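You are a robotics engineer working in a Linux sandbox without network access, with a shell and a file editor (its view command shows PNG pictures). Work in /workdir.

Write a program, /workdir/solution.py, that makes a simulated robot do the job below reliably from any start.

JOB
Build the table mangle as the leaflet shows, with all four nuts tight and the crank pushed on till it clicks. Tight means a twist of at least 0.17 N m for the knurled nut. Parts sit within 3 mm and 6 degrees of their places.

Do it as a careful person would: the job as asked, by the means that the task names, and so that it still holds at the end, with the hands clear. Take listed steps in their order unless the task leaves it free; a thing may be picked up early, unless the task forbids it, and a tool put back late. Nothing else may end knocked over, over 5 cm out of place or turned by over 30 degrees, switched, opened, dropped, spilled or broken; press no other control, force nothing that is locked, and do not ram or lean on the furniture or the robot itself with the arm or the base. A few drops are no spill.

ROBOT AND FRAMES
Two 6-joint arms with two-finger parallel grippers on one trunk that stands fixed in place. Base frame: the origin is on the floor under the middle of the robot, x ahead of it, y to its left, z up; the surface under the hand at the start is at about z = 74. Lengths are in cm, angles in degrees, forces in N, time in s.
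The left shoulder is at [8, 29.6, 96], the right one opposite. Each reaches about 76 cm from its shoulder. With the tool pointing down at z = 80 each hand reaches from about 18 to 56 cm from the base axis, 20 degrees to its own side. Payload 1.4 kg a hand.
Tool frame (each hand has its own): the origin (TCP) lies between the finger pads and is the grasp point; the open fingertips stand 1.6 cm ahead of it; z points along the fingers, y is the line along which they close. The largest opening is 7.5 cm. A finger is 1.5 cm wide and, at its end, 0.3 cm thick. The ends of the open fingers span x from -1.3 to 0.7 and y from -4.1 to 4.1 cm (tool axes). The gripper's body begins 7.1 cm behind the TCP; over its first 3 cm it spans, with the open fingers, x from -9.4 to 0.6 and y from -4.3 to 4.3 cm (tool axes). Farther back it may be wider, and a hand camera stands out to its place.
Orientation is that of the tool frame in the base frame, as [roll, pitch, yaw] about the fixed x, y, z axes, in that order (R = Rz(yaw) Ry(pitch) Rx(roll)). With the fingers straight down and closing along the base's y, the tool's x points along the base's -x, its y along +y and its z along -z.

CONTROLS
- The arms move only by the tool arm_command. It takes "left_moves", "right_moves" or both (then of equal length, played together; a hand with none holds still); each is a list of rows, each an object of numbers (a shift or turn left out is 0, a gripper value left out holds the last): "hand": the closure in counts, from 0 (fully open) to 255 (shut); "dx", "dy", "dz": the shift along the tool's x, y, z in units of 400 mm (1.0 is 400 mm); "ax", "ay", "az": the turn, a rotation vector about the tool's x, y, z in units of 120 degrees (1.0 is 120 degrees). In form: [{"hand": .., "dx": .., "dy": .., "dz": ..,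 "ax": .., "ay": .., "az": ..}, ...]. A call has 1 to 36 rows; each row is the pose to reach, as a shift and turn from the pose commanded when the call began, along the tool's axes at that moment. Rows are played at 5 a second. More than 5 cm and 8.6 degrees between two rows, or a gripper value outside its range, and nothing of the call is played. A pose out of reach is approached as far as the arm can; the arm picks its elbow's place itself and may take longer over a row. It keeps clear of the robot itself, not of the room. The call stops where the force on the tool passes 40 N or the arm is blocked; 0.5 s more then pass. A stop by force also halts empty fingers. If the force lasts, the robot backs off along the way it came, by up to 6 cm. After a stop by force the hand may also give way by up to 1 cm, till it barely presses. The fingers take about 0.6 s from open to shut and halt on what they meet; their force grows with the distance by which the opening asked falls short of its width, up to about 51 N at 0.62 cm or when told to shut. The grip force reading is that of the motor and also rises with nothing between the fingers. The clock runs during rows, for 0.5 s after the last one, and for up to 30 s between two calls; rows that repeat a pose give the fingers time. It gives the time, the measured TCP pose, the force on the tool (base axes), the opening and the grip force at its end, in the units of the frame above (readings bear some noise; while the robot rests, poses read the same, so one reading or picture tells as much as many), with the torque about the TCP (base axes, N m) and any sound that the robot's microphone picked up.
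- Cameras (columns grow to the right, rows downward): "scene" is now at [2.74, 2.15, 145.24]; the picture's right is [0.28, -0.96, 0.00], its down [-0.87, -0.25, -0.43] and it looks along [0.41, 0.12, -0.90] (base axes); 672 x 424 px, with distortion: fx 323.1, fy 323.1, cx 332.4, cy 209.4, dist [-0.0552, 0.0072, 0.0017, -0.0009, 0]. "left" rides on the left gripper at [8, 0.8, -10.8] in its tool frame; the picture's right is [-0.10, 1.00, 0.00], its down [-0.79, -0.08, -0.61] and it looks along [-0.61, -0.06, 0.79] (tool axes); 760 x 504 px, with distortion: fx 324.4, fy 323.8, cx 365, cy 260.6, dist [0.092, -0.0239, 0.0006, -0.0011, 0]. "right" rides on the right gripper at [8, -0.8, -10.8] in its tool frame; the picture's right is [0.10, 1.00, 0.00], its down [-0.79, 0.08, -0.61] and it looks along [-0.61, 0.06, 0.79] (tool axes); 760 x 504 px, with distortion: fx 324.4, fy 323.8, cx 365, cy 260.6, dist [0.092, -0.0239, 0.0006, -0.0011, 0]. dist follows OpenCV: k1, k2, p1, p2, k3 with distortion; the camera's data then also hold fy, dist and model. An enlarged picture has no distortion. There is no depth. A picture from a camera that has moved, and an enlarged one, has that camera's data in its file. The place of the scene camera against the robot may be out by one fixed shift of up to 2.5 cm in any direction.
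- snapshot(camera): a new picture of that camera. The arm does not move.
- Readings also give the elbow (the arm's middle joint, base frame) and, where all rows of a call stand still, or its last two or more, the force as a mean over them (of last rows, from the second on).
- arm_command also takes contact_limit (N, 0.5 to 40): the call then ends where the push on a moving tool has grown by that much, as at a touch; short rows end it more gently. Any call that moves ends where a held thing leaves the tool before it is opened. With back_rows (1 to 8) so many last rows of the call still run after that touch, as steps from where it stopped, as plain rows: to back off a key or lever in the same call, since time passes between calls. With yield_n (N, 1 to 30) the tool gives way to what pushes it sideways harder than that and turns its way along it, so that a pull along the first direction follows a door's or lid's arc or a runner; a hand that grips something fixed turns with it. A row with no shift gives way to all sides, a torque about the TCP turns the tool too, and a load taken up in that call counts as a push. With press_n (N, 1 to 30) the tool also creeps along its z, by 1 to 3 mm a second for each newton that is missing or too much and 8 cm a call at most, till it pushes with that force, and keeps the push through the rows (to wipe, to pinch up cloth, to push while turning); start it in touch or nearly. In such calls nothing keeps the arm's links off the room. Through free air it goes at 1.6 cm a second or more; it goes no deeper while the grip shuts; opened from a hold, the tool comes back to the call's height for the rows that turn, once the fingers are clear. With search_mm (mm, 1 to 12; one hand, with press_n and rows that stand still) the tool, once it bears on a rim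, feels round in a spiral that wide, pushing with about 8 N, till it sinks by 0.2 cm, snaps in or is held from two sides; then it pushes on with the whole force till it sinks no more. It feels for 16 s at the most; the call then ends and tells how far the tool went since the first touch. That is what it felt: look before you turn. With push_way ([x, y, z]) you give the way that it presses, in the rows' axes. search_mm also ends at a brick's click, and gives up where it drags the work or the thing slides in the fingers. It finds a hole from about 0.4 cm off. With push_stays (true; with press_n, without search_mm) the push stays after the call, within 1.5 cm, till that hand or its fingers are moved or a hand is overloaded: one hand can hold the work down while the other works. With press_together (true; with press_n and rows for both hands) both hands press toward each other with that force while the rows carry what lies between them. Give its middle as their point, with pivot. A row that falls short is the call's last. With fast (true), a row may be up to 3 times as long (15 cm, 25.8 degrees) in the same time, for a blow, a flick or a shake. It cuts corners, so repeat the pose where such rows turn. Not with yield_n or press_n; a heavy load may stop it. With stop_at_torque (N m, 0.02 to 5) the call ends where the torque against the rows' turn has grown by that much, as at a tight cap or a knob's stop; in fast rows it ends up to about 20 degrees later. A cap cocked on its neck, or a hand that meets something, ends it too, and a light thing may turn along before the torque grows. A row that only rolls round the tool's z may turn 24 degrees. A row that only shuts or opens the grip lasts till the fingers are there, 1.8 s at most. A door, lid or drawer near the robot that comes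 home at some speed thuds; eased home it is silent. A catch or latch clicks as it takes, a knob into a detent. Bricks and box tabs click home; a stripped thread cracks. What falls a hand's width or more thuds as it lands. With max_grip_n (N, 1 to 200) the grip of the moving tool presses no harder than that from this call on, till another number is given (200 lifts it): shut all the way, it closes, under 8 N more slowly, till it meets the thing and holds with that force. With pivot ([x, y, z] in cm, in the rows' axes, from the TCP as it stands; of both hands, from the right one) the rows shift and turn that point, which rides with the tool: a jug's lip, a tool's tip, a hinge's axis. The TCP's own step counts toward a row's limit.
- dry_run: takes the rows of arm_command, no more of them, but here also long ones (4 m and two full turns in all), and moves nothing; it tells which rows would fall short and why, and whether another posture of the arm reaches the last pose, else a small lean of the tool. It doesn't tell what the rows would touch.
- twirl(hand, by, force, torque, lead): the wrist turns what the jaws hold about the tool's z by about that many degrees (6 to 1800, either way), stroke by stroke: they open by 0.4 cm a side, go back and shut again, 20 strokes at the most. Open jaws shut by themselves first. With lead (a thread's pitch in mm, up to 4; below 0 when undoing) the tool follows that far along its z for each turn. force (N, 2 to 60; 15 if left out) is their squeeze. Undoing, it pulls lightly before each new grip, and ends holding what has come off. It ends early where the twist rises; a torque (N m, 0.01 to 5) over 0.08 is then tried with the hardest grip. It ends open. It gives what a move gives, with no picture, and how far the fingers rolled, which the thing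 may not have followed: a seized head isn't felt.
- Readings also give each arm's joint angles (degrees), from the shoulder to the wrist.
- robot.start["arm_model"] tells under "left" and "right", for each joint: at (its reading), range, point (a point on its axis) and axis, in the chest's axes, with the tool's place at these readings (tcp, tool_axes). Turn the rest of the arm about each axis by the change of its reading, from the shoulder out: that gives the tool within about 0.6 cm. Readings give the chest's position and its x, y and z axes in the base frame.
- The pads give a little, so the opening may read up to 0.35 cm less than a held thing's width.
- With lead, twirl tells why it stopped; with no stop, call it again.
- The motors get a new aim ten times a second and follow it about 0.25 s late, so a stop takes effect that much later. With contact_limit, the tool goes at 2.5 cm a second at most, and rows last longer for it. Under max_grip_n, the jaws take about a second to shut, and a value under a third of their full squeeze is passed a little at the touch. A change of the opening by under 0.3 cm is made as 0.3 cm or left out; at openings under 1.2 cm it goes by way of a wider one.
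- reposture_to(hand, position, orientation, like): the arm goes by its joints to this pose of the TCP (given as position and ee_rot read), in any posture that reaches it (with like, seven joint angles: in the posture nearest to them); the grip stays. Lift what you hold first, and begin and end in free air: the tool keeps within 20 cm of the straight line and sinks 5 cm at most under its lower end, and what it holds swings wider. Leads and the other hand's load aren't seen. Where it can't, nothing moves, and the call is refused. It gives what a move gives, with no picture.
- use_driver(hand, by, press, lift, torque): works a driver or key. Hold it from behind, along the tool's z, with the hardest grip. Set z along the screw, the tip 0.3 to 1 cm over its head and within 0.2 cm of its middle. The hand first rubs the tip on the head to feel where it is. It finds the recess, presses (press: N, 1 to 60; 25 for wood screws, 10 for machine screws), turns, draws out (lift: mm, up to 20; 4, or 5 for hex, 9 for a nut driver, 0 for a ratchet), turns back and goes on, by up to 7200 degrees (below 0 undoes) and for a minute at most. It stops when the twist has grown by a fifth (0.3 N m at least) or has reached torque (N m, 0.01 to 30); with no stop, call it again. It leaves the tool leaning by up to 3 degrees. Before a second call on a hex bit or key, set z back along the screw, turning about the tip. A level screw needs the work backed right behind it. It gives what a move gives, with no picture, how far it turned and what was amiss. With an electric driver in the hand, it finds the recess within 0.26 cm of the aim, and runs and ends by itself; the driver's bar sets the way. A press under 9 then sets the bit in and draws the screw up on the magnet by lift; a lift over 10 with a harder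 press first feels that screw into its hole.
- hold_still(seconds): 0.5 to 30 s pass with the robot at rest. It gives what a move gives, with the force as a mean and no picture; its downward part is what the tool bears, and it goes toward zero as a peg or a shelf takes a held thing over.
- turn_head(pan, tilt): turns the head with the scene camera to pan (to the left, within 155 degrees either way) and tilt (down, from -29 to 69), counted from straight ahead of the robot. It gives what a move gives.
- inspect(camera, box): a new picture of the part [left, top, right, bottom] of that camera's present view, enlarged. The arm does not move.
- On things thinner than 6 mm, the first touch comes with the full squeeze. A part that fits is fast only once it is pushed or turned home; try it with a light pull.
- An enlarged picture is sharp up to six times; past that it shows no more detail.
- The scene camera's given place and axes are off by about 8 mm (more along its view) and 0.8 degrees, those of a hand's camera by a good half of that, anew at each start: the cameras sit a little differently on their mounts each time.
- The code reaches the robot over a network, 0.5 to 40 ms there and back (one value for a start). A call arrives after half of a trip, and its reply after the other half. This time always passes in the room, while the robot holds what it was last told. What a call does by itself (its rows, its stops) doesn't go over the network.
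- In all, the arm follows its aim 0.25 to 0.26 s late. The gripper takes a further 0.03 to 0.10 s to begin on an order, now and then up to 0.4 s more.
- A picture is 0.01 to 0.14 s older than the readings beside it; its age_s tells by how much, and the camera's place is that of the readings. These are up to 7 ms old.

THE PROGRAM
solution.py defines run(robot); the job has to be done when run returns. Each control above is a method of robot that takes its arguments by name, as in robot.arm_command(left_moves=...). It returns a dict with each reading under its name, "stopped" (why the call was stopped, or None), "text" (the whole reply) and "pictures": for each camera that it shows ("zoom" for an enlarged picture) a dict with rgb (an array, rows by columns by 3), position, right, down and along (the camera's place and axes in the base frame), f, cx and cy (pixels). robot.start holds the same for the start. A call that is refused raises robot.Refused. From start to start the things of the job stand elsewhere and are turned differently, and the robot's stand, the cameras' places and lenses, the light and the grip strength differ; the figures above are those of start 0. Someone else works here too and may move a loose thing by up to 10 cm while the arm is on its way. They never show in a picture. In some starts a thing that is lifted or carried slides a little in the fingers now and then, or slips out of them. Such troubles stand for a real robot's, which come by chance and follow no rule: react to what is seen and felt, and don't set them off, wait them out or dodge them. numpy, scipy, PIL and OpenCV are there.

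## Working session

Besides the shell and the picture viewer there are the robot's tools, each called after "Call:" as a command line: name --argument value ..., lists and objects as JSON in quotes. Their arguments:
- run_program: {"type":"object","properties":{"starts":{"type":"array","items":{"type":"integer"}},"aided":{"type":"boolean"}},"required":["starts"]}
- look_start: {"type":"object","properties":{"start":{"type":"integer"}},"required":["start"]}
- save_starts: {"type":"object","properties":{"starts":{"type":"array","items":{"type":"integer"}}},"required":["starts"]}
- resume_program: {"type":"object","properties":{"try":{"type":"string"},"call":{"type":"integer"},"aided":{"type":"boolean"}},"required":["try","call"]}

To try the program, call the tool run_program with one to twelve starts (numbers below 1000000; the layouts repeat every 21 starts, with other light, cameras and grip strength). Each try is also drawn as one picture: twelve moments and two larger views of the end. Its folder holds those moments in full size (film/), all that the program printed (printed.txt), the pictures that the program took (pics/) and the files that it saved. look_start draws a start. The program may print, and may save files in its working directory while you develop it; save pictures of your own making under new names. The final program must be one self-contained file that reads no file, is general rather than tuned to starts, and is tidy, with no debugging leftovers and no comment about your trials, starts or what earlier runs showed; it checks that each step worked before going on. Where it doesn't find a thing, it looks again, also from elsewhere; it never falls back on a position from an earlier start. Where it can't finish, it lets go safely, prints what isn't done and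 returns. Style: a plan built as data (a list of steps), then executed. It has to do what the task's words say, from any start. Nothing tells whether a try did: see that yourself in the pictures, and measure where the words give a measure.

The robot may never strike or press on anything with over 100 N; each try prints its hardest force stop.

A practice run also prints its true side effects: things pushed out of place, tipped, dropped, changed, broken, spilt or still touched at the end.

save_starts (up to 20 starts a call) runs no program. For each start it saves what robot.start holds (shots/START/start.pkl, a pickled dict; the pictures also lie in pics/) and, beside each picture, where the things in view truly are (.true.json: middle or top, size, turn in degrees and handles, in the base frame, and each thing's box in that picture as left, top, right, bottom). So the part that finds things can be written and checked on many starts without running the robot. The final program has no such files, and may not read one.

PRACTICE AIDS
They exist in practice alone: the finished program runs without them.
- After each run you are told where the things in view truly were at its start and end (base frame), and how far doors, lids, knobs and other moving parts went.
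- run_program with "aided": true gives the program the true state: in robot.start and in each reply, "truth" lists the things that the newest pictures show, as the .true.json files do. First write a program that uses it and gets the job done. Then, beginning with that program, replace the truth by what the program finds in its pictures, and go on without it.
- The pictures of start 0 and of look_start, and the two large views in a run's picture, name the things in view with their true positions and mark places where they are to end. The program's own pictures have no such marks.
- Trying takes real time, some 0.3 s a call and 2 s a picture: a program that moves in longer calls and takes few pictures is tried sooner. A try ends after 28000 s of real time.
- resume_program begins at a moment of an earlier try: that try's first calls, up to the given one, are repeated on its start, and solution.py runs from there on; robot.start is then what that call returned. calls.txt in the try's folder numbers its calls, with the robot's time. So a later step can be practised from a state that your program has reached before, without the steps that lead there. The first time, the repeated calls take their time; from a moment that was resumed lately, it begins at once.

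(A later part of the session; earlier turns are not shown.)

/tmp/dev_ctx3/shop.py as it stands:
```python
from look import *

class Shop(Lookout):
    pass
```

```bash
cd /workdir/dev; cat shop.py
```

```text
from look import *

# ---------------------------------------------------------------- taking and putting

UP = np.array([0., 0, 1])
BETWEEN_PADS = line_of(np.array([0, 0, -0.3]), np.array([0, 0, 1.3]), 0.2)
REGRIP_COST, TIPPED_COST, SHUNNED_COST, BLIND_COST = 6., 1.5, 4., 4.


def lean_of(T):
    """How far tools lean forward about their closing line."""
    return np.degrees(np.arctan2(-T[..., 2, 0], -T[..., 2, 2]))


def off_table(T):
    """Tools turned back into the leans that keep the hand off the table."""
    excess = lean_of(T) - np.clip(lean_of(T), -30, 50)
    out = np.array(T)
    out[..., :3, :3] = T[..., :3, :3] @ spin(1, np.radians(excess))
    return out, np.abs(excess)


def over(T, height):
    """Poses of the tool above some grips, in the plane of the pads. Close to the trunk they slant away from it."""
    out, closing = np.array(T), T[..., :3, 1]
    way = UP + np.interp(T[..., 0, 3, None], (18, 20), (0.45, 0)) * (1, 0, 0)
    out[..., :3, 3] += unit(way - (way * closing).sum(-1, keepdims=True) * closing) * height
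    return out


def least_score(kind):
    """How well a close picture has to bear out a thing of some kind."""
    return 0.2 if kind is SPRING else 0.28


def widest_excess(kind):
    """How much wider than its part a grip may read; beyond that, something else is between the fingers as well."""
    return -0.08 if kind is SPRING else 0.15 if kind.small else 0.3


def between_pads(in_hand, grip):
    """The nearest pose in the hand that the pads allow: that of the grip but for a slide and a swing."""
    return twist(untwist(in_hand @ grip) * (1, 0, 1, 0, 1, 0)) @ inv(grip)


class Station:
    """A pose of a part, and what each turn and grip costs each arm there; infinite where it cannot be used.

    A loose part is lifted from there, any other goes through some motions."""

    def __init__(self, kind, T, arms, relief, motions=None, spare=None, cost=0.):
        loose = motions is None
        self.kind, self.T, self.arms, self.relief, self.way = kind, T, arms, relief, UP if loose else unit(motions[1, :3, 3])
        self.openings = np.minimum(FULL_OPENING, kind.widths + (spare or kind.spare))
        tools = T @ kind.turns[:, None] @ kind.grips
        tools, self.tipped = off_table(tools) if loose else (tools, np.zeros(tools.shape[:2]))
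        roll, lean = np.abs(tools[..., 2, 1]), np.abs(lean_of(tools))
        self.usable = (self.tipped < (20 if kind.small else 3)) & (roll < 0.55) & (lean < 51)
        tools = tools[self.usable]
        self.paths = np.array([over(tools, height) for height in (0, 1.5, 3.5, 6)]) if loose else motions[:, None] @ tools
        self.paths[..., 2, 3] += self.tipped[self.usable] / 50
        base = (cost + kind.costs / 2 + (lean / 25) ** 2 + 8 * roll + TIPPED_COST * (self.tipped > 3))[self.usable]
        self.costs, self.checked = np.full((len(arms),) + roll.shape, np.inf), [False] * len(arms)
        for costs, arm in zip(self.costs, arms):
            room = arm.joints(self.paths[[0, *range(3, len(self.paths))]])[1].min(0, initial=99)
            cramped = (0.25 if loose else 0.7) * np.maximum(0, 12 - room)
            failures = arm.shuns(self.paths[0])
            costs[self.usable] = np.where((room > 2.5) & (loose * failures < 4), base + cramped + SHUNNED_COST * failures, np.inf)

    def check(self, k):
        """Rules out the grips with which an arm would touch something, or its camera would look the wrong way."""
        arm, costs = self.arms[k], self.costs[k][self.usable]
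        openings = np.broadcast_to(self.openings, self.usable.shape)[self.usable]
        for opening in np.unique(openings):
            index = np.nonzero(np.isfinite(costs) & (openings == opening))[0]
            q = arm.joints(self.paths[:, index])[0]
            for margin, cost in ((0., np.inf), (0.15, 0.8), (0.4, 0.3)):
                costs[index[~arm.free(q, self.relief, opening, margin, shy=False).all(0)]] += cost
            close = index[np.isfinite(costs[index]) & (self.paths[0, index, 0, 3] < 21)]
            costs[close] += np.interp(clearance(self.paths[:, close], opening).min(0), (0.5, 1.3), (8, 0))
        cameras = self.paths[-1] @ arm.mount
        eyes = cameras[:, :3, 3]
        costs += BLIND_COST * ROBOT_BODY.blocks(apply(self.T, self.kind.shape.centre) + 0 * eyes, eyes, 0.5)
        if self.kind.small:
            sights = np.linspace(self.paths[-2, :, :3, 3] - UP, (self.paths[-2] @ arm.mount)[:, :3, 3], 16, axis=1)
            costs += BLIND_COST / 2 * ~self.relief.clear(sights[:, 2:], 0.5, 0)
        costs[cameras[:, :3, 2] @ self.way > 0.1] = np.inf
        self.costs[k][self.usable], self.checked[k] = costs, True

    def taking(self):
        return np.where(self.tipped > 3, np.inf, self.costs)


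def cheapest(stations, extra=0.):
    """The station, and the numbers of the arm, the turn and the grip, that cost least."""
    while True:
        station = min(stations, key=lambda s: (s.costs + extra).min())
        k, turn, g = np.unravel_index(np.argmin(station.costs + extra), station.costs.shape)
        if not np.isfinite((station.costs + extra)[k, turn, g]):
            raise NoGrip(f'no pose of the hand suits the {station.kind.name}')
        if station.checked[k]:
            return station, k, turn, g
        station.check(k)


def cheapest_legs(start, stops, goals):
    """Carries (arm's number, grip, from, to) from the start to one of the goals, by way of at most four stops."""
    while True:
        layers, totals = [[start]], []
        lying, back = np.zeros(1), []
        for _ in range(5 if stops else 1):
            held = lying[:, None, None] + np.array([s.taking().min(1) for s in layers[-1]])
            done = held.min(0) + np.array([s.costs.min(1) for s in goals])
            totals.append((done.min(), len(layers), np.unravel_index(np.argmin(done), done.shape)))
            back.append(held.argmin(0))
            if stops:
                put = (held.min(0) + np.array([s.costs.min(1) for s in stops])).reshape(len(stops), -1)
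                lying = put.min(1) + REGRIP_COST
                back.append(np.array(np.unravel_index(put.argmin(1), held.shape[1:])).T)
                layers.append(stops)
        total, count, (index, k, g) = min(totals, key=lambda t: t[0])
        if not np.isfinite(total):
            return None, total
        legs, end = [], goals[index]
        for n in reversed(range(count)):
            index = back[2 * n][k, g]
            legs.insert(0, (k, g, layers[n][index], end))
            if n:
                end, (k, g) = stops[index], back[2 * n - 1][index]
        unchecked = [(s, k) for k, _, *ends in legs for s in ends if not s.checked[k]]
        if not unchecked:
            return legs, total
        unchecked[0][0].check(unchecked[0][1])


class Shop(Lookout):
    """Takes things up and puts them down."""

    def pictured(self, arm, thing, spare):
        return arm.look(apply(thing.T, thing.shape.corners), spare)

    def refine(self, thing, views, spread):
        """Brings the pose of a thing that lies still up to date."""
        steps = line_of(-spread, spread, min(0.7, spread / 2))
        hold = stiffness((spread, spread, 0.2), (1.2, 1.2, 8 * spread + 1), pose(thing.T[:3, :3].T, thing.shape.centre))
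        starts = [shift(a, b) @ thing.T for a in steps for b in steps] if spread > 0.3 else [thing.T]
        score, T, _ = best_fit(views, thing.shape, starts, hold, np.clip(spread / 3, 0.1, 0.35), self.cover(thing), 4, 0.04, thing.T)
        trace('refine', thing.kind.name, score, T[:3, 3] - thing.T[:3, 3], gap(T, thing.T)[1], view=views[0], items=[(thing.shape, T)])  #DEV
        thing.T = slid_toward(views[0], thing.shape, T, thing.centre, 1 + 5 * spread) if thing.kind is SPRING else T
        return score

    def lose(self, thing, arm=None):
        """Strikes a thing off the map, and looks for it from where an arm stands."""
        self.things.remove(thing)
        self.seen &= np.linalg.norm((self.grid - thing.centre)[..., :2], axis=-1) > 14 + thing.shape.radius
        self.last_place, self.dropped = thing.centre, thing.kind.small and self.in_frame(thing)
        if arm and thing.kind.small:
            arm.open(FULL_OPENING)
            self.take_in(self.scan(arm.look(), self.ground(thing.centre), arm.tint, detail=13),
                         lambda point: self.scan(arm.look(point[None], 3.5), point, arm.tint), 35)

    def miss(self, thing, arm):
        """Gives up a thing that a close picture does not show where the map has it."""
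        self.ghosts.append(thing)
        self.lose(thing, arm)
        raise Trouble(f'the {thing.kind.name} is no longer where it was')

    def rival(self, scan, thing):
        """The small part that a scan shows best near a thing, or None."""
        found = self.identify(scan, thing.kind.paint, thing.centre, 1., 4)
        for point in scan.blobs(thing.kind.paint):
            if 0.8 < np.linalg.norm((point - thing.centre)[:2]) < 3.5 and not (found and found.score > 0.5):
                found = max(found, self.identify(scan, thing.kind.paint, point, 1., 4), key=lambda t: t.score if t else 0)
        return found

    def confirm(self, arm, thing):
        """Looks closely at a loose thing. Raises Trouble if it does not lie as the map had it."""
        kind, before = thing.kind, thing.T
        view = self.pictured(arm, thing, 2.5)
        scan = self.scan(view, thing.centre, arm.tint, thing, detail=28 if kind.small else 18)
        edges = self.refine(thing, [view], 0.8 if kind.small else 1.)
        if edges < 0.4 and not kind.small:
            near, thing.T = (edges, thing.T), before
            edges, thing.T = max(near, (self.refine(thing, [view], 3.5) - 0.05, thing.T), key=lambda fit: fit[0])
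        thing.score, shown = edges, 1.
        if kind in LONG:
            thing.T = thing.T @ shift(slid_lengthwise([arm.look()], thing.shape, thing.T, self.cover(thing)))
        if not self.in_frame(thing):
            thing.score, shown = scan.agreement(kind, thing.T, 0.04 if kind.small else 0.07)
            thing.score = max(thing.score, edges - 0.12) if kind in (SPRING, CRANK) else thing.score
            found = self.rival(scan, thing) if kind.small and shown > 0.5 else None
            if found and found.kind is NUT and collar_misread(view, found.T):
                found.score -= 0.15
            trace('confirm', kind.name, thing.score, shown, *([found.kind.name, found.score, likeness(kind, found.T, thing.T)] if found else []))  #DEV
            if found and found.score > max(0.25, thing.score + 0.03):
                if kind is WOOD and found.T[:3, 2] @ before[:3, 2] < -0.5:
                    found.T = WOOD.turned_over(found.T)
                T = found.kind.nearest(found.T, before)
                if found.kind is not kind or gap(T, before)[1] > 14:
                    self.things[self.things.index(thing)] = found
                    raise Trouble(f'the {kind.name} lies otherwise than it seemed')
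                thing.score, thing.T = found.score, T
                self.refine(thing, [view], 0.2)
        if shown < 0.2:
            thing.T = before
        elif thing.score < least_score(kind):
            thing.T = before
            self.miss(thing, arm)
        elif likeness(kind, thing.T, before) > (2 if kind.small else 2.5):
            raise Trouble(f'the {kind.name} has been moved')
        elif shown > 0.8 and (kind is WOOD and seat_misread(view, thing.T) or kind is NUT and collar_misread(view, thing.T)):
            thing.T = kind.turned_over(thing.T)
            raise Trouble(f'the {kind.name} lies the other way round')
        elif kind is DRIVE_ROLLER and ends_mistaken([view], thing.T, self.cover(thing)):
            thing.T = thing.T @ turn_z(180)
            raise Trouble('the drive roller points the other way')

    def check_grip(self, arm):
        """Raises Trouble if the held thing has left the fingers."""
        if arm['width'] < arm.width - 0.6:
            thing, arm.held = arm.held, None
            thing.T = arm.T @ arm.in_hand
            self.lose(thing, arm)
            raise Trouble(f'the {thing.kind.name} has slipped out of the fingers')

    def spare_for(self, thing):
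        """How much wider than a loose thing the fingers open; beside a board on the frame there is little room."""
        return 0.8 if thing.kind is BOARD and self.in_frame(thing) else thing.kind.spare

    def take(self, arm, thing, grip, width):
        """Grips a thing after looking at it again, and lifts it."""
        kind, opening = thing.kind, width + self.spare_for(thing)
        arm.shunned.append(thing.T @ grip)
        self.go(arm, over(thing.T @ grip, 6), opening)
        self.confirm(arm, thing)
        arm.reach(over(thing.T @ grip, 2.2))
        before, view = thing.T, self.pictured(arm, thing, 0.8)
        if len(in_sight(view, thing.shape, thing.T)[0]) > 40 and self.refine(thing, [view], 0.15) < least_score(kind):
            thing.T = before
            if self.refine(thing, [view], 0.7) < least_score(kind) + 0.1:
                thing.T = before
                arm.withdraw(over(arm.aim, 4))
                self.miss(thing, arm)
            arm.reach(over(thing.T @ grip, 2.2))
        if not arm.feel(thing.T @ grip) or gap(arm.T, thing.T @ grip)[0] > 0.6:
            arm.commanded = arm.measured
            arm.withdraw(over(arm.aim, 6))
            raise Trouble(f'the fingers met something on their way round the {kind.name}')
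        arm.close()
        trace('gripped', kind.name, arm['width'], arm['finger_force'], untwist(inv(thing.T @ grip) @ arm.T) * UNITS)  #DEV
        if not -0.5 < arm['width'] - width < widest_excess(kind):
            arm.open(opening)
            arm.withdraw(over(arm.aim, 6))
            raise Trouble(f'the fingers did not close on the {kind.name}')
        arm.shunned.pop()
        arm.held, arm.grip, arm.width, arm.in_hand = thing, grip, arm['width'], between_pads(inv(arm.T) @ thing.T, grip)
        arm.destination = arm.T
        arm.withdraw(over(arm.aim, 4))
        self.check_grip(arm)

    def hold_of(self, arm, slide, swing):
        """What is known of a held thing's pose: the pads fix it but for a slide and a swing between them."""
        return stiffness((slide, 0.04, slide), (0.6, swing, 0.6), inv(arm.in_hand))

    def see_held(self, arm, views, slide):
        """Measures how a thing lies in the fingers. Returns whether it was made out."""
        thing, T = arm.held, views[0].tool
        steps = np.arange(-1, 2) if slide > 0.2 else [0]
        swings = np.arange(-2, 3) * 6 * slide if slide > (0.6 if thing.kind is SPRING else 0.2) else [0]
        swings = np.arange(-48, 49, 12) if thing.kind is NUT and slide > 1 else swings
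        in_hand = between_pads(arm.in_hand, arm.grip) if slide > 0.2 else arm.in_hand
        starts = [T @ shift(a * slide, 0, b * slide) @ turn_y(c) @ in_hand for a in steps for b in steps for c in swings]
        hold = self.hold_of(arm, slide, 0.3 if thing.kind is SPRING else 20 * slide)
        score, U, _ = best_fit(views, thing.shape, starts, hold, max(0.06, slide / 3), self.cover(thing), 5, 0.035, T @ in_hand)
        trace('held', thing.kind.name, score, untwist(inv(T) @ U @ arm.grip) * UNITS, view=views[-1], items=[(thing.shape, U), (self.frame.shape, self.frame.T)])  #DEV
        if score < (0.45 if slide < 0.2 else 0.38 if slide < 1 else 0.25) + 0.12 * (thing.kind is NUT):
            return False
        if thing.kind.small and thing.shape.distance(apply(inv(U) @ T, BETWEEN_PADS)).min() > 0.3:
            return False
        if thing.kind is SPRING:
            U = slid_toward(views[0], thing.shape, U, apply(T @ arm.in_hand, thing.shape.centre), 2.5)
        thing.T, arm.in_hand = U, inv(T) @ U
        return True

    def put(self, arm, T):
        """Sets the held thing down at a pose on the table."""
        thing = arm.held
        for height in (4, 0):
            goals = [off_table(U)[0] for U in (T @ inv(arm.in_hand), *between(T @ inv(arm.in_hand), T @ arm.grip, 9., 5.))]
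            goals = [raised(U, height + TABLE + 0.03 - apply(U @ arm.in_hand, thing.shape.corners)[:, 2].min()) for U in goals]
            goal = next((U for U in goals if arm.joints(U)[1] > 1), goals[-1])
            if height:
                self.go(arm, goal)
                self.check_grip(arm)
                thing.T = arm.T @ arm.in_hand
                views = [self.pictured(arm, thing, 2.)]
                any(self.see_held(arm, views, slide) for slide in (0.4, 1.2))
        arm.feel(goal)
        thing.T, arm.held = T, None
        arm.open(arm.width + thing.kind.spare)
        arm.withdraw(over(arm.aim, 6))

    def put_down(self, arm):
        """Sets the held thing down on the nearest bare spot that suits the grip."""
        thing, relief = arm.held, self.relief()
        thing.T = arm.T @ arm.in_hand
        others = np.full((2, 1, len(thing.kind.grips)), np.inf)
        others[self.arms.index(arm), :, np.argmin(np.abs(thing.kind.grips - arm.grip).sum((1, 2)))] = 0
        stop, _, turn, _ = cheapest([Station(thing.kind, T, self.arms, relief, cost=c) for c, T in self.free_poses(thing)], others)
        self.put(arm, stop.T @ thing.kind.turns[turn])

    def free_poses(self, thing, keep_off=(), count=420):
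        """Poses in which a thing could be set down on bare table within reach, each with a cost."""
        kind, relief = thing.kind, Relief([(t.shape, t.T) for t in self.things if t is not thing] + list(keep_off))
        spots = self.grid[inset(self.outline, self.grid) > 3][::2]
        left, right = (np.interp(np.linalg.norm((spots - foot(side))[:, :2], axis=-1), (19, 25, 45, 56), (0, 1, 1, 0))
                       for side in SIDES)
        spots, ease = spots[left + right > 0], (left + right + 6 * left * right)[left + right > 0]
        lying = [turn_z(yaw) @ rest for rest in kind.stands for yaw in kind.yaws(rest, 30)]
        poses = []
        for R in lying:
            points = spots[:, None] + apply(R, kind.skin[::1 + len(kind.skin) // 90]) * (1, 1, 0)
            room = sum((relief.under(points, margin) < TABLE + 0.05).all(1) for margin in (1.4, 3., 5.))
            weight = ease * room ** 2 * (inset(self.outline, points).min(1) > 1.5)
            for k in np.argsort(self.rng.exponential(size=len(spots)) / (weight + 1e-9))[:min(60, count // len(lying))]:
                if weight[k]:
                    poses.append((0.4 * (3 - room[k]) + np.linalg.norm(spots[k] - thing.centre) / 80, shift(*spots[k]) @ R))
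        return poses

    def legs_for(self, things, goals):
        """The thing that is best got to one of some stations, and its carries."""
        starts = [Station(t.kind, t.T, self.arms, self.relief(t), spare=self.spare_for(t)) for t in things]
        ways = [cheapest_legs(start, [], goals) for start in starts]
        for k, (thing, start) in enumerate(zip(things, starts)):
            if min(cost for _, cost in ways) > REGRIP_COST + 1 and np.isfinite(start.taking()).any():
                stops = [Station(thing.kind, T, self.arms, start.relief, cost=c) for c, T in self.free_poses(thing)]
                ways[k] = cheapest_legs(start, stops, goals)
        k = int(np.argmin([cost for _, cost in ways]))
        if ways[k][0] is None:
            raise NoGrip(f'no grip is to be had on the {things[0].kind.name}')
        return things[k], starts[k], *ways[k]

    def bring(self, things, goals):
        """Gets one of some things into a hand with a grip that suits one of some stations, regripping if need be.

        Returns the arm, the station and the pose that the thing is to have there."""
        kind = things[0].kind
        for _ in range(7):
            thing, start, legs, _ = self.legs_for(things, goals)
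            k, g, _, end = legs[0]
            arm, grip, width = self.arms[k], kind.grips[g], kind.widths[g]
            thing.T = thing.T @ kind.turns[np.argmin(start.taking()[k, :, g])]
            T = end.T @ kind.turns[np.argmin(end.costs[k, :, g])]
            trace('legs', kind.name, len(legs), arm.side, 'leans', lean_of(thing.T @ grip), lean_of(T @ grip), thing.centre, T[:3, 3])  #DEV
            self.take(arm, thing, grip, width)
            arm.destination = T @ grip
            if len(legs) == 1:
                return arm, end, T
            self.put(arm, T)
            things = [thing]
        raise Trouble(f'the {kind.name} does not come to lie as it should')
```

```bash
cd /workdir/dev; sed -n 1,330p job.py
```

```text
from move import *
from contextlib import suppress

# ---------------------------------------------------------------- the plan

class Step:
    """Something to do with a part: its place in the frame, the way that it comes from, and how far out along it it enters.

    A part is let go at one of its release lengths, with the fingers opened by spare, in any of its free turns.
    It goes in straight, unless it has a path: motions, each with a level force."""

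    def __init__(self, action, kind, place, entry, way=UP, releases=(0.,), spare=1., path=(), turns=(np.eye(4),),
                 leeway=(0.6, 0.5, 5.)):
        self.action, self.kind, self.place, self.entry, self.way = action, kind, place, entry, np.array(way, float)
        self.releases, self.spare, self.path, self.turns, self.leeway = releases, spare, path, turns, leeway

    def home(self, place):
        """The part's right place, in the turn that is nearest to some pose."""
        if len(self.turns) > 1:
            return self.place @ turn_x(heading(place[1:3, 1]))
        return self.kind.nearest(self.place, place)

    def seats(self, place):
        """The poses in which a part may have come to sit: anywhere on its way in, beside its pin, or canted if it is large."""
        home, shape = self.home(place), self.kind.shape
        lengths = np.arange(-THREAD * (self.kind is NUT), self.entry + 0.5, 0.3)
        seats = [shift(*self.way * length) @ home @ turn for length in lengths for turn in self.turns]
        if self.kind in PINNED:
            seats += [shift(x, y) @ seats[0] for x, y in np.vstack([circle(1.1, n=12), circle(1.6, n=16)])]
        if not self.kind.small and len(self.turns) == 1:
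            seats += [raised(home, length / 2) @ turn(sign * math.degrees(length / 2 / half)) for length in lengths[1:] for sign in (1, -1)
                      for turn, half in ((turn_y, shape.hi[0]), (turn_x, shape.hi[1])) if length < 0.4 * half]
        if self.path:
            seats += [shift(x, y) @ seat for seat in seats if 0.25 < seat[2, 3] - home[2, 3] < 0.65
                      for x, y in np.vstack([circle(0.5, n=8), circle(1., n=8)])]
        return seats

    def misfit(self, place):
        """How far a pose stands out along the way in, lies beside it, and is tilted."""
        home = self.home(place)
        shifts = apply(place, self.kind.shape.corners) - apply(home, self.kind.shape.corners)
        return (shifts @ self.way).max(), np.linalg.norm(np.cross(shifts.mean(0), self.way)), gap(place, home)[1]


ENDS = (CHEEK, -CHEEK)
STUDS = [(x, y) for x in ENDS for y in (STUD, -STUD)]
DRIVE_AXIS, TOP_AXIS, NUT_SEAT, THREAD = 8.2, 13.15, 20.12, 0.6
CRANK_PLACE, HUB_END, HANDLE, HANDLE_RADIUS = shift(15.1, 0, DRIVE_AXIS), (2.92, 0, 0), (6.5, 0, -5.7), 1.45
SHAFT_TIP, HUB_TIP, FLOAT = 14.4, 18.25, 0.16
# The pan goes between its ribs with one corner first, is pushed against the end rib, then against the side rib, and laid flat.
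PAN_CORNER = shift(10, -2.75, BASE_TOP)
ROCKING = [(PAN_CORNER @ shift(x, y, z) @ turn_y(pitch) @ turn_x(roll) @ inv(PAN_CORNER), force) for x, y, z, pitch, roll, *force in
           [(-0.55, 0.65, 0.85, 4, 10.5, 0, 0), (-0.55, 0.65, -0.15, 4, 10.5, 0, 0), (0, 0.65, -0.2, 3.5, 10.5, 3.5, 0),
            (0, 0.65, 0.22, 3, 10.5, 3.5, 0), (0, 0.65, 0.05, 0, 10.5, 3.5, 0), (0, 0, -0.05, 0, 10, 2.5, -4), (0, 0, 0.27, 0, 9, 2.5, -4),
            (0, 0, 0.12, 0, 0, 2.5, -4), (0, 0, -0.2, 0, 0, 1, -2), (0, 0, -0.2, 0, 0, 0, 0)]]
PLAN = [Step('set_up', FRAME, np.eye(4), 0.),
        Step('fit', PAN, shift(z=BASE_TOP), 0.56, path=ROCKING, leeway=(0.26, 0.3, 3.5)),
        *[Step('fit', WOOD, shift(x, 0, SLOT_FLOOR), 10.65, releases=(7., 7.7, 8.4, 9.1)) for x in ENDS],
        Step('fit', DRIVE_ROLLER, shift(z=DRIVE_AXIS), 8.85),
        Step('fit', TOP_ROLLER, shift(z=TOP_AXIS), 3.9),
        Step('turn', FRAME, np.eye(4), 0.),
        *[Step('fit', BRASS, shift(x, 0, 13.5), 2.75, releases=(0.8, 1.4)) for x in ENDS],
        *[Step('fit', SPRING, shift(x, 0, 16.5), 1.2, spare=0.8, leeway=(0.7, 0.6, 10.)) for x in ENDS],
        Step('fit', RAIL, shift(z=SPACER_TOP), 2.1),
        *[step for x, y in STUDS for step in (Step('fit', NUT, shift(x, y, NUT_SEAT + THREAD), 0.7, releases=(0.1,), leeway=(0.55, 0.3, 8.)),
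                                              Step('tighten', NUT, shift(x, y, NUT_SEAT), THREAD, spare=1.1))],
        *[Step('fit', BOARD, shift(0, y, BRACKET_TOP), 1.5, releases=(0., 0.7), spare=0.7, leeway=(0.45, 0.5, 5.))
          for y in (BOARD_PEG, -BOARD_PEG)],
        Step('fit', CRANK, CRANK_PLACE, 2.1, way=(1, 0, 0), releases=(0.5,), turns=ABOUT_X, leeway=(1.7, 0.5, 8.)),
        Step('click', CRANK, CRANK_PLACE, 2.1, way=(1, 0, 0), turns=ABOUT_X),
        Step('centre', DRIVE_ROLLER, shift(z=DRIVE_AXIS), 0.),
        Step('hang', CRANK, CRANK_PLACE, 0.)]
PRESSED, PINNED = (WOOD, BRASS, DRIVE_ROLLER, TOP_ROLLER, RAIL, BOARD), (SPRING, NUT)
HOVER, BRINK, PECK, WIGGLE, POKE_RUN_UP, UNFIT = 1.2, 0.35, 0.14, 1.2, 4., 30.
PECKS = [[(0, 0)], [(0, 0), (-1, 0), (1, 0), (-2, 0), (2, 0)], [(0, -1), (0, 1), (-3, 0), (3, 0)], [(-1, -1), (1, 1), (-1, 1), (1, -1)],
         [(-4, 0), (4, 0), (0, -2), (0, 2)]]
PITCH, LEAST_STROKE, LONGEST_STROKE = 0.1, 60., 112.5
RUNNING_GRIP, SEATING_TWIST, TIGHT_TWIST, LEAST_TWIST = 25., 0.18, 0.36, 0.28


def step_for(kind):
    """The first step that deals with a part of some kind."""
    return next(step for step in PLAN if step.kind is kind)


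# ---------------------------------------------------------------- fitting the parts

class Fitter(Mover):
    """Fits parts into the frame."""

    def gauge(self, arm, first):
        """Measures the frame and the held part in the same pictures."""
        thing = arm.held
        thing.T = arm.T @ arm.in_hand
        views = [self.pictured(arm, thing, 2.5)] + ([arm.look()] if thing.kind.small else [])
        if not any(self.see_held(arm, views, slide) for slide in (0.12, 0.5, 1.2)[first:]):
            raise Trouble(f'the {thing.kind.name} is not to be made out in the fingers')
        side = self.side_view(thing)
        if self.see_frame(views, 0.4 if first else 0.12, side, arm) < 0.25:
            raise Astray('the frame is not where it was')
        if first and side and not thing.kind.small:
            slid = slid_lengthwise(views + side, thing.shape, thing.T, self.cover(thing)) if thing.kind in LONG else 0.
            arm.in_hand = arm.in_hand @ shift(slid)
            if abs(slid) > 2:
                raise Trouble(f'the {thing.kind.name} lies badly in the fingers')
            self.see_held(arm, views + side, 0.4)
            self.see_frame(views, 0.12, side, arm)

    def on_way(self, arm, step, place, length):
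        """The pose of the tool with its part some length out from its place."""
        return self.frame.T @ shift(*step.way * length) @ place @ inv(arm.in_hand)

    def length_out(self, arm, step, place):
        return step.way @ (inv(self.frame.T) @ arm.T @ arm.in_hand - place)[:3, 3]

    def approach(self, arm, step, place):
        """Carries the held part to where its way in begins, far enough out for the errors of the map."""
        lengths = step.entry + HOVER + np.arange(0, 6.1, 0.75)
        q, room = arm.joints(np.array([self.on_way(arm, step, place, length) for length in lengths]))
        relief, load = self.relief(), apply(arm.in_hand, step.kind.skin)
        clear = np.mean([arm.free(q, relief, arm.opening, margin, load, shy=False) for margin in (0., 0.3, 0.6, 1.2)], 0)
        self.go(arm, self.on_way(arm, step, place, lengths[np.argmax(np.minimum(1, clear + lengths / 100) * (room > 4))]))

    def align(self, arm, step, place, release):
        """Brings the held part to the brink of its way in, till the pictures ask for no more change."""
        length, first = max(step.entry + HOVER, self.length_out(arm, step, place)), None
        for _ in range(6):
            before = self.on_way(arm, step, place, length)
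            if first:
                self.set_frame(first[0])
                arm.in_hand = first[1]
            self.gauge(arm, not first)
            distance, angle = gap(before @ arm.in_hand, self.on_way(arm, step, place, length) @ arm.in_hand)
            change = distance + math.radians(angle) * step.kind.shape.radius
            trace('align', step.kind.name, length, change, untwist(inv(self.frame.T @ place) @ arm.held.T) * UNITS, 'sag', arm.sag * UNITS)  #DEV
            if not first:
                self.check_room(arm, step, place, release)
            elif change < 0.15:
                break
            if change > 0.6:
                arm.reach(self.on_way(arm, step, place, length), 0.5)
            if not first and length < step.entry + HOVER + 1.6:
                first = self.frame.T, arm.in_hand
            length = step.entry + (BRINK if first else HOVER)
            arm.reach(self.on_way(arm, step, place, length), 0.3 if first else 0.8)

    def lower(self, arm, step, place, release):
        """Takes the held part along its way to where it is let go. Returns whether it got there."""
        if step.path:
            for motion, force in step.path:
                if arm.push(self.frame.T @ motion @ place @ inv(twist(arm.sag) @ arm.in_hand), self.frame.T[:3, :2] @ force):
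                    return False
                trace('rock', untwist(inv(self.frame.T @ step.place) @ arm.T @ arm.in_hand @ inv(place) @ step.place) * UNITS, np.array(arm['wrist_force']) @ self.frame.T[:3, :3])  #DEV
            trace('rocked', untwist(inv(self.frame.T @ place) @ arm.T @ arm.in_hand) * UNITS, np.array(arm['wrist_force']))  #DEV
            return self.length_out(arm, step, place) < 0.6
        length, end = step.entry + BRINK, release - 0.12
        while length > end:
            length = max(end, length - (0.9 if length > step.entry - 1 or length < 2 else 2.))
            arm.feel(self.on_way(arm, step, place, length), 0.2 if length > step.entry - 1 else 0.4, 22.)
            trace('lower', length, untwist(inv(self.frame.T @ place) @ arm.T @ arm.in_hand) * UNITS, np.array(arm['wrist_force']))  #DEV
            if self.length_out(arm, step, place) > length + 0.25 and not self.is_in(arm, step, place, release):
                return False
        return True

    def is_in(self, arm, step, place, release):
        """Whether the held part is at the end of its way, as far as the arm's readings tell."""
        return self.length_out(arm, step, place) < release + min(0.5, (step.entry - release) / 2)

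    def is_canted(self, arm, step):
        """Whether one end of a held board or rail has stayed on top of its pin."""
        return step.kind in (BOARD, RAIL) and step.misfit(inv(self.frame.T) @ arm.T @ arm.in_hand)[0] > step.entry - 0.35

    def check_room(self, arm, step, place, release):
        """Raises Trouble if the hand would meet the frame on the way in, as the part lies in the fingers."""
        motions = [shift(*step.way * length) for length in np.arange(release, step.entry + 1, 0.7)] + [motion for motion, _ in step.path]
        room = min(FRAME.shape.distance(apply(motion @ place @ inv(arm.in_hand), hand(arm.opening)[2])).min() for motion in motions)
        trace('room', room)  #DEV
        if room < 0:
            raise Trouble(f'the {step.kind.name} lies badly in the fingers')

    def insert(self, arm, step, place, release):
        """Puts the held part in; where it catches, draws it back and tries a little to one side."""
        self.approach(arm, step, place)
        for pecks in PECKS:
            self.check_grip(arm)
            self.align(arm, step, place, release)
            sideways = unit(np.cross(step.way, (arm.held.centre - (arm.T @ arm.mount)[:3, 3]) @ self.frame.T[:3, :3]))
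            for a, b in [(0, 0)] if step.path else pecks:
                aim = shift(*PECK * (a * np.cross(sideways, step.way) + b * sideways)) @ place
                if a or b:
                    arm.reach(self.on_way(arm, step, aim, step.entry + BRINK), 0.3)
                if self.lower(arm, step, aim, release):
                    with suppress(Trouble):
                        self.gauge(arm, False)
                    trace('in?', untwist(inv(self.frame.T @ place) @ arm.T @ arm.in_hand) * UNITS)  #DEV
                    if self.is_in(arm, step, place, release) and not self.is_canted(arm, step):
                        return
                arm.reach(self.on_way(arm, step, aim, step.entry + HOVER), 0.6)
        raise Trouble(f'the {step.kind.name} does not go in')

    def try_pin(self, arm, step):
        """Makes sure that a held nut or spring sits round its pin: it does not follow the hand to either side."""
        aim, start, gone = arm.aim, arm.T, 0.
        for side in (1, -1):
            arm.move([aim @ shift(y=side * WIGGLE)] * 2, 0.6)
            gone = max(gone, abs((inv(start) @ arm.T)[1, 3]))
            trace('wiggle', step.kind.name, untwist(inv(start) @ arm.T) * UNITS, np.array(arm['wrist_force']))  #DEV
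        arm.move([aim] * 2, 0.6)
        if gone > 0.7 * WIGGLE:
            raise Trouble(f'the {step.kind.name} has missed its pin')

    def try_stud(self, arm, step, place):
        """Makes sure that a held nut bears on the thread of its stud."""
        arm.glide([raised(arm.aim, -0.65)] * 2, 0.2, contact_limit=16.)
        trace('stud', self.length_out(arm, step, place), np.array(arm['wrist_force']))  #DEV
        if self.length_out(arm, step, place) < -0.45:
            raise Trouble('the nut has missed its stud')
        arm.move(arm.T @ inv(twist(arm.sag)))

    def see_fitted(self, arm, thing, step):
        """Measures where a part has come to sit. Returns the score of the fit and the pose in the frame's coordinates."""
        views, corners = [arm.look()], thing.shape.corners
        if thing.kind.small:
            views.append(self.pictured(arm, thing, 2.))
        if thing.kind is PAN:
            views += [arm.look(apply(thing.T, corners[corners[:, 0] * end > 0]), 2.5) for end in (1, -1)]
        side = self.side_view(thing)
        if self.see_frame(views, 0.3, side, arm, thing) < 0.25:
            raise Astray('the frame is not where it was')
        starts, turning = list(self.frame.T @ step.seats(thing.place)), len(step.turns) > 1
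        hold = stiffness(0.2, (10. if turning else 2., 2., 2.))
        score, T, _ = best_fit(views + side, thing.shape, starts, hold, 0.3 if turning else 0.1, self.cover(thing), 6, 0.04)
        if score < 0.4 and not thing.kind.small and not turning:
            starts = [self.frame.T @ shift(x, y, z) @ step.home(thing.place) @ turn_z(yaw) @ turn_x(roll) for x in (-0.7, 0, 0.7)
                      for y in np.arange(-3, 3.1, 0.6) for z in (0.4, step.entry) for yaw in (-5, 0, 5) for roll in (-7, 0, 7)]
            score, T, _ = best_fit(views + side, thing.shape, starts, stiffness(0.6, 5.), 0.3, self.cover(thing), 8, 0.04)
        if thing.kind is PAN:
            hold = stiffness((0.1, 0.1, 0.03), (0.2, 0.1, 0.6))
            flat = best_fit(views + side, thing.shape, [self.frame.T @ step.home(thing.place)], hold, 0.07, self.cover(thing), fine=0.04)
            trace('pan', score, flat[0], untwist(inv(self.frame.T @ step.home(inv(self.frame.T) @ T)) @ T) * UNITS)  #DEV
            score, T = flat[:2] if flat[0] > score - 0.04 else (score, T)
        trace('fitted', thing.kind.name, score, untwist(inv(self.frame.T @ step.home(inv(self.frame.T) @ T)) @ T) * UNITS, view=views[-1], items=[(thing.shape, T)])  #DEV
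        return score, inv(self.frame.T) @ T

    def assign(self, thing, place):
        thing.place, thing.T = place, self.frame.T @ place

    def verify(self, arm, thing, step):
        """Checks that a part sits in its place, and presses it down if it has stuck on its way there.

        Otherwise the part counts as loose again, and Trouble is raised."""
        misfits = []
        for attempt in range(3):
            arm = arm if arm and not attempt and thing.kind is not PAN else self.look_at(thing)
            score, place = self.see_fitted(arm, thing, step)
            trace('verify', score, step.misfit(place))  #DEV
            misfits += [step.misfit(place)] * bool(score > 0.4)
            if score > 0.4 and np.less([misfits[-1], np.median(misfits, 0)], step.leeway).all():
                self.assign(thing, place if thing.kind is CRANK else step.home(place))
                return
            if attempt == 1 and score > 0.4 and thing.kind in PRESSED:
                self.assign(thing, place)
                top = np.r_[apply(place, thing.shape.centre)[:2], apply(place, thing.shape.corners)[:, 2].max()]
                with suppress(NoGrip):
                    self.poke(top, -step.way, 7.)
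                    misfits.clear()
        thing.place, thing.T = None, self.frame.T @ place
        if score < 0.4:
            self.lose(thing, arm)
        raise Trouble(f'the {thing.kind.name} does not sit in its place')

    def poke_for(self, spot, way, relief, n=12000):
        """The cost, the arm and the tool's pose that suit best to press on a spot with the shut fingertips.

        The spot, the way of the push and the pose are given in the frame's coordinates."""
        F, options = self.frame.T, []
        pointing = unit(way + 0.7 * self.rng.normal(size=(n, 3)))
        poses = fingertip_poses(np.array(spot), pointing[pointing @ way > 0], self.rng)
        for arm in self.arms:
            T = poses[arm.joints(F @ poses)[1] > 6][:500]
            q, room = arm.joints(np.array([F @ shift(*-way * length) @ T for length in np.linspace(0.8, POKE_RUN_UP, 3)]))
            ok = (room.min(0) > 4) & arm.free(q, relief, 0, 0.3, shy=False).all(0)
            give = np.abs(arm.strain(F @ T[ok], F[:3, :3] @ way * 25)).max(-1, initial=0)
            cost = give / 5 + 0.2 * np.maximum(0, 6 + give - room[:, ok].min(0)) + 2 * (1 - T[ok, :3, 2] @ way)
            options += [(c, arm, U) for c, U in zip(cost, T[ok])]
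        return min(options, key=lambda o: o[0], default=(np.inf, None, None))

    def poke(self, spot, way, most, depth=2.):
        """Presses on a spot of the assembly harder and harder, till something clicks or the fingertips have gone some depth."""
        _, arm, T = self.poke_for(spot, way, self.relief())
        if arm is None:
            raise NoGrip('no hand gets to where it has to press')
        trace('poke', arm.side, T[:3, 2], T[:3, 0], depth)  #DEV
        self.go(arm, self.frame.T @ shift(*-way * POKE_RUN_UP) @ T, 0.)
        self.see_frame([arm.look()], 0.5)
        arm.reach(self.frame.T @ shift(*-way) @ T)
        direction, clicked, force, gone = self.frame.T[:3, :3] @ way, arm.clicked, 0., -1.
        arm.feel(self.frame.T @ T)
        for _ in range(30):
            off = (inv(self.frame.T) @ arm.T - T)[:3, 3]
            trace('poked', force, -direction @ arm['wrist_force'], off, gap(self.frame.T @ T, arm.T)[1], arm.clicked)  #DEV
            force, gone = force + 2.5 * (off @ way < gone + 0.1), off @ way
            if arm.clicked != clicked or force > most or gone > depth - 0.05 or np.linalg.norm(np.cross(off, way)) > 1.2:
                break
            if arm.push(self.frame.T @ shift(*way * min(gone + 0.25, depth)) @ T, force * direction):
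                break
        arm.push(arm.T, 0 * UP)
        arm.move(self.frame.T @ shift(*-way * POKE_RUN_UP) @ T, 1.)
        arm.settle()

    def adjust(self, measure, leeway, most):
        """Pokes at the assembly till a measure, which gives the spot, the way and the distance to go, is within some leeway."""
        extra, last = 0., None
        for _ in range(5):
            spot, way, distance = measure()
            if distance < leeway:
                return
            extra, last = extra + 0.15 if last is not None and last @ way > 0 else 0., way
            self.poke(spot, way, most, distance + extra)
        raise Trouble('a part does not stay where it is pushed')

    def crank_cost(self):
        """How hard it will be to fit the crank, press it home and let it hang, as the frame stands."""
        step = step_for(CRANK)
        relief = Relief([(t.shape, t.T) for t in self.of_kind(*FIXTURES)] +
                        [(s.kind.shape, self.frame.T @ s.place) for s in PLAN[:PLAN.index(step)]])
        costs = [UNFIT, self.poke_for(apply(CRANK_PLACE, HUB_END), -step.way, relief)[0],
                 min(10, self.poke_for((-SHAFT_TIP, 0, DRIVE_AXIS), step.way, relief)[0] / 2)]
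        from_below = sum(UNFIT * ((t.T @ CRANK.grips)[:, 2, 2] > 0) for t in self.of_kind(CRANK))
        with suppress(NoGrip):
```

```bash
cd /workdir/dev; sed -n 330,620p job.py
```

```text
        with suppress(NoGrip):
            costs[0] = (cheapest(list(self.stations(step, relief)), from_below)[0].costs + from_below).min()
        clear = self.relief(*self.of_kind(*PARTS)).clear(apply(self.frame.T @ CRANK_PLACE @ np.array(ABOUT_X), CRANK.skin), 0.5, 0)
        trace('crank end', level(self.frame.T), np.array(costs), clear.mean())  #DEV
        return min(UNFIT, sum(costs) + 3 * (not clear.all()) + UNFIT * (not clear[0]))

    def set_up(self, step):
        """Puts the frame within reach, and lets its x point to the end at which the crank is better fitted."""
        self.place_frame()
        rollers, poses, costs = self.find(DRIVE_ROLLER), self.frame.T @ HALF_TURN, []
        for T in poses:
            self.set_frame(T)
            cost = UNFIT
            with suppress(NoGrip):
                cost = self.legs_for(rollers, list(self.stations(step_for(DRIVE_ROLLER), self.relief(*self.of_kind(*PARTS[1:])))))[3]
            costs.append(min(cost, UNFIT) + self.crank_cost())
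            trace('roller end', cost, costs[-1])  #DEV
        self.set_frame(poses[np.argmin(costs)])

    def turn(self, step):
        """Moves the frame again if the crank is out of reach; with the rollers off their cradle there is more room."""
        if self.crank_cost() >= UNFIT:
            self.place_frame()

    def click(self, step):
        """Presses the crank home."""
        crank = self.fitted_before(step)
        if not self.left.clicked:
            self.poke(apply(crank.place, HUB_END), -step.way, 30.)
        self.verify(None, crank, PLAN[PLAN.index(step) - 1])
        if not self.left.clicked:
            raise Trouble('the crank does not click')

    def crank_swing(self):
        """Where, which way and how far the crank's handle has to be pushed to hang straight down."""
        step = step_for(CRANK)
        crank = self.fitted(step)
        score, place = self.see_fitted(self.look_at(crank), crank, step)
        if score < 0.35:
            raise Trouble('the crank is not to be made out')
        self.assign(crank, place)
        angle = heading(place[1:3, 1])
        way = turn_x(angle - np.clip(angle, -30, 30) / 2)[:3, 1] * -np.sign(angle)
        trace('swing', angle)  #DEV
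        return apply(place, HANDLE) - HANDLE_RADIUS * way, way, math.radians(min(30, abs(angle))) * -HANDLE[2]

    def hang(self, step):
        """Turns the crank till it hangs straight down."""
        self.adjust(self.crank_swing, 0.4, 12.)

    def end_float(self):
        """Where, which way and how far the roller that has slid most along its axis has to be pushed back."""
        steps, floats = [step_for(DRIVE_ROLLER), step_for(TOP_ROLLER)], []
        tips = np.vstack([apply(self.frame.T @ step.place, ring(circle(0.6), 0, -SHAFT_TIP - 0.3)[::3]) for step in steps])
        arm = self.visit(tips, 16, 24) or self.left
        views = [arm.look(tips, 3.), arm.look()]
        if self.see_frame(views, 0.4, self.side_view(), arm) < 0.25:
            raise Astray('the frame is not where it was')
        for step in steps:
            starts = [self.frame.T @ shift(x) @ step.place for x in np.arange(-0.45, 0.46, 0.15)]
            score, T, _ = best_fit(views[:1], SHAFT_END, starts, stiffness((0.3, 0.05, 0.05), 0.1), 0.06, self.cover(self.fitted(step)), 4, 0.035)
            trace('float', score, (inv(self.frame.T) @ T)[:3, 3], view=views[0], items=[(SHAFT_END, T)])  #DEV
            if score < 0.35:
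                raise Trouble(f'the end of the {step.kind.name} is not to be made out')
            floats.append((inv(self.frame.T) @ T)[0, 3])
        k = int(abs(floats[0]) < FLOAT)
        tip = -SHAFT_TIP if floats[k] < 0 else (HUB_TIP, SHAFT_TIP)[k]
        return apply(steps[k].place, (tip + floats[k], 0, 0)), np.array([-np.sign(floats[k]), 0, 0]), abs(floats[k])

    def centre(self, step):
        """Pushes the rollers back to the middle, from where the push on the crank has slid them."""
        self.adjust(self.end_float, FLOAT, 20.)

    def stations(self, step, relief):
        """The poses at which the part of a step may be let go, each with its release length."""
        stations, F = {}, self.frame.T
        for k, release in enumerate(step.releases):
            motions = [shift(*step.way * length) for length in np.linspace(0, step.entry + HOVER - release, 4)]
            motions += [raised(motion, 0.8) for motion, _ in step.path]
            if step.action == 'tighten':
                motions += [shift(z=length) @ step.place @ turn_z(-angle) @ inv(step.place)
                            for length in (0, step.entry) for angle in np.linspace(0, LEAST_STROKE, 3)]
            for turn in step.turns:
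                T = F @ shift(*step.way * release) @ step.place @ turn
                waiting = apply(F @ shift(*step.way * (step.entry + HOVER + 0.5)) @ step.place @ turn, step.kind.skin)
                cost = k + UNFIT * (step.kind is CRANK and not relief.clear(waiting, 0.6))
                stations[Station(step.kind, T, self.arms, relief, F @ motions @ inv(F), step.spare, cost)] = release
        return stations

    def find(self, kind, place=None):
        """The loose things of some kind; what is missing is looked for first.

        If none is on the table, the next try looks whether one has dropped into some place of the frame."""
        self.take_stock([kind])
        loose = [t for t in self.of_kind(kind) if t.place is None]
        if not loose:
            self.seen[:], self.ghosts = False, []
            if place is not None and self.last_place is not None:
                self.things.append(Thing(kind, None))
                self.assign(self.things[-1], place)
            raise Trouble(f'no {kind.name} is to be seen')
        return [t for t in loose if self.in_frame(t)] or loose

    def fit(self, step):
        """Fetches a part, puts it in its place, lets go and checks how it sits."""
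        arm, thing = None, self.fitted(step)
        if thing is None:
            things = self.find(step.kind, step.place)
            stations = self.stations(step, self.relief(*things))
            arm, station, T = self.fetch(things, list(stations))
            thing, place = arm.held, shift(*-step.way * stations[station]) @ inv(self.frame.T) @ T
            self.left.clicked = self.right.clicked = False
            self.insert(arm, step, place, stations[station])
            if step.kind in PINNED:
                self.try_pin(arm, step)
            if step.kind is NUT:
                self.try_stud(arm, step, place)
            arm.open(arm.width + step.spare)
            arm.held = None
            self.assign(thing, place)
            arm.withdraw(raised(arm.aim, 3))
        self.verify(arm, thing, step)

    def fitted(self, step):
        """The part that has been put in the place of a step, or None."""
        placed = [t for t in self.of_kind(step.kind) if t.place is not None]
        return next((t for t in placed if np.linalg.norm((t.place - step.place)[:2, 3]) < 2.5), None)

    def fitted_before(self, step):
        """The part that the step before has fitted; that step is done again if the part has come loose."""
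        if self.fitted(step) is None:
            self.fit(PLAN[PLAN.index(step) - 1])
        return self.fitted(step)

    def stroke_angles(self, arm, step, place, relief):
        """The angles about its stud through which a nut can be turned in one stroke."""
        angles = np.arange(-LONGEST_STROKE, LONGEST_STROKE + 1, 7.5)
        q, room = arm.joints(np.array([[self.on_way(arm, step, place @ turn_z(-a), length) for a in angles] for length in (0, step.entry)]))
        ok = ((room > 4) & arm.free(q, relief, arm.width + step.spare, shy=False)).all(0)
        ok |= (angles >= 0) & (angles <= LEAST_STROKE)
        stretch = np.cumsum(~ok)
        angles = angles[ok & (stretch == stretch[len(angles) // 2])]
        return angles[np.abs(angles - np.median(angles) - 1) <= LONGEST_STROKE / 2 + 3.7]

    def see_nut(self, arm, nut, step, length, careful=False):
        """Measures how far a nut on its stud stands over its seat."""
        views = [self.pictured(arm, nut, 3.5)]
        side = self.side_view(nut) if careful else []
        self.see_frame(views + [arm.look()] if careful else views, 0.3 if careful else 0.1, side, arm)
        views += side
        starts = [self.frame.T @ shift(z=length + dz) @ step.place for dz in np.arange(-0.6, 0.61, 0.2)]
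        score, T, _ = best_fit(views, nut.shape, starts, stiffness((0.005, 0.005, 0.3), 0.2), 0.07, self.cover(nut), 3, 0.035)
        if score < 0.4:
            # The nut may show the place of its stud better than the rest of the frame does.
            starts = [shift(0.25 * a, 0.25 * b) @ U for U in starts[1::2] for a, b in CROSS]
            loose, U, _ = best_fit(views[:1], nut.shape, starts, stiffness(0.3, 0.2), 0.1, self.cover(nut), 3, 0.035)
            offset = (U - self.frame.T @ step.place)[:2, 3]
            if loose > 0.55 and np.linalg.norm(offset) < 0.45:
                score, T = loose, U
                self.set_frame(shift(*offset) @ self.frame.T)
        length = (inv(self.frame.T @ step.place) @ T)[2, 3]
        trace('nut', score, length, view=views[0], items=[(nut.shape, T)])  #DEV
        if score < 0.4:
            arm.shunned.append(arm.aim)
            arm.withdraw(raised(arm.aim, 3))
            self.verify(None, nut, PLAN[PLAN.index(step) - 1])
            raise Trouble('the nut is not to be made out on its stud')
        self.assign(nut, shift(z=max(length, 0)) @ step.place)
        return length

    def try_twist(self, arm, poses):
        """Turns a nut by small steps with the hardest grip till it resists as a tight one. Returns the greatest twist."""
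        arm.close()
        twists = []
        for T in between(poses[0], poses[4], 1., 2.5):
            arm.move([T] * 2)
            twists.append(arm['torque'][2])
            if twists[-1] > TIGHT_TWIST or len(twists) > 3 and max(twists) < SEATING_TWIST:
                break
        trace('twists', np.array(twists))  #DEV
        return np.mean(sorted(twists)[-2:])

    def tighten(self, step):
        """Runs a nut down its stud stroke by stroke, and turns it tight."""
        nut = self.fitted_before(step)
        relief = self.relief(nut)
        _, k, turn, g = cheapest(list(self.stations(step, relief)))
        arm, place = self.arms[k], step.place @ NUT.turns[turn]
        arm.in_hand, arm.width = inv(NUT.grips[g]), NUT.widths[g]
        angles, opening = self.stroke_angles(arm, step, place, relief), arm.width + step.spare
        self.go(arm, self.on_way(arm, step, place, step.entry + HOVER + 0.6), opening)
        length = self.see_nut(arm, nut, step, (nut.place - step.place)[2, 3], True)
        arm.reach(self.on_way(arm, step, place, length))
        arm.sweep_through([self.on_way(arm, step, place @ turn_z(-a), length) for a in angles[angles <= 0][::-1]])
        seated, advance = False, PITCH * np.ptp(angles) / 360
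        for count in range(int(2 * THREAD / advance)):
            if count % 5 == 0 or seated:
                length = self.see_nut(arm, nut, step, length)
            poses = [self.on_way(arm, step, place @ turn_z(-a), max(0, length) - 0.04) for a in angles]
            if gap(arm.aim, poses[0])[0] > 0.08:
                arm.move(poses[0])
            if (seated or length < -0.12) and self.try_twist(arm, poses) > LEAST_TWIST and length < 0.22:
                arm.move(arm.T)
                arm.open(opening)
                arm.withdraw(raised(arm.aim, 3))
                return
            now = int(np.argmin([gap(T, arm.aim)[1] for T in poses]))
            seated = arm.sweep_through(poses[now:], 255, max_grip_n=RUNNING_GRIP, stop_at_torque=SEATING_TWIST)
            trace('stroke', length, untwist(inv(poses[-1]) @ arm.T) * UNITS, np.array(arm['wrist_force']), arm['torque'][2], arm['width'])  #DEV
            now = int(np.argmin([gap(T, arm.aim)[1] for T in poses]))
            arm.sweep_through(poses[now::-1], closure_for(opening))
            length -= advance
        raise Trouble('the nut does not come tight')

    def recover(self, trouble):
        """Gets the hands clear and empty after a trouble."""
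        for arm in self.arms:
            if arm.held:
                with suppress(Trouble):
                    self.check_grip(arm)
            arm.back_off(self.relief())
            if arm.held:
                arm.shunned.append(arm.destination)
                self.put_down(arm)
        if isinstance(trouble, Astray):
            self.refind_frame()
            self.follow_frame(self.look_at(self.frame), 1.5)

    def persist(self, action, *arguments, tries=24):
        """Does something, and begins it again after each trouble."""
        last = None
        for _ in range(tries):
            try:
                if last:
                    self.recover(last)
                return action(*arguments)
            except Exception as trouble:
                trace('TROUBLE', trouble if isinstance(trouble, Trouble) else traceback.format_exc())  #DEV
                print(f'Trouble in {action.__name__}: {trouble}.')
                last = trouble
        raise Trouble(last)

    def check_pan(self):
        """Makes sure of the pan from close by: it is white, and a patch of light on the table may pass for it."""
        pan = self.find(PAN)[0]
        self.confirm(self.look_at(pan), pan)

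    def prepare(self):
        """Maps the table, and learns the errors of the arms and their cameras."""
        self.persist(self.map_table, tries=3)
        for arm, count in zip(self.arms, (9, 7)):
            arm.find_mount()
            self.persist(self.calibrate, arm, count, tries=3)
            self.persist(self.park, arm)
        self.persist(self.survey)
        self.persist(self.sweep, PARTS)
        with suppress(Trouble):
            self.persist(self.check_pan, tries=4)

    def clear_hands(self):
        """Lets go of everything safely, and takes the hands away from the work."""
        with suppress(Trouble):
            self.persist(self.recover, None, tries=3)
        for arm in self.arms:
            with suppress(Trouble):
                self.persist(self.park, arm, 60, tries=3)


def run(robot):
    fitter, steps = Fitter(robot), list(PLAN)
    try:
        fitter.prepare()
        while steps:
            fitter.persist(getattr(fitter, steps[0].action), steps[0])
            steps.pop(0)
    except Trouble as trouble:
        print(f'Gave up: {trouble}. Not done: ' + ', '.join(f'{step.action} ({step.kind.name})' for step in steps) + '.')
    else:
        print('The mangle is built.')
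    fitter.clear_hands()
```

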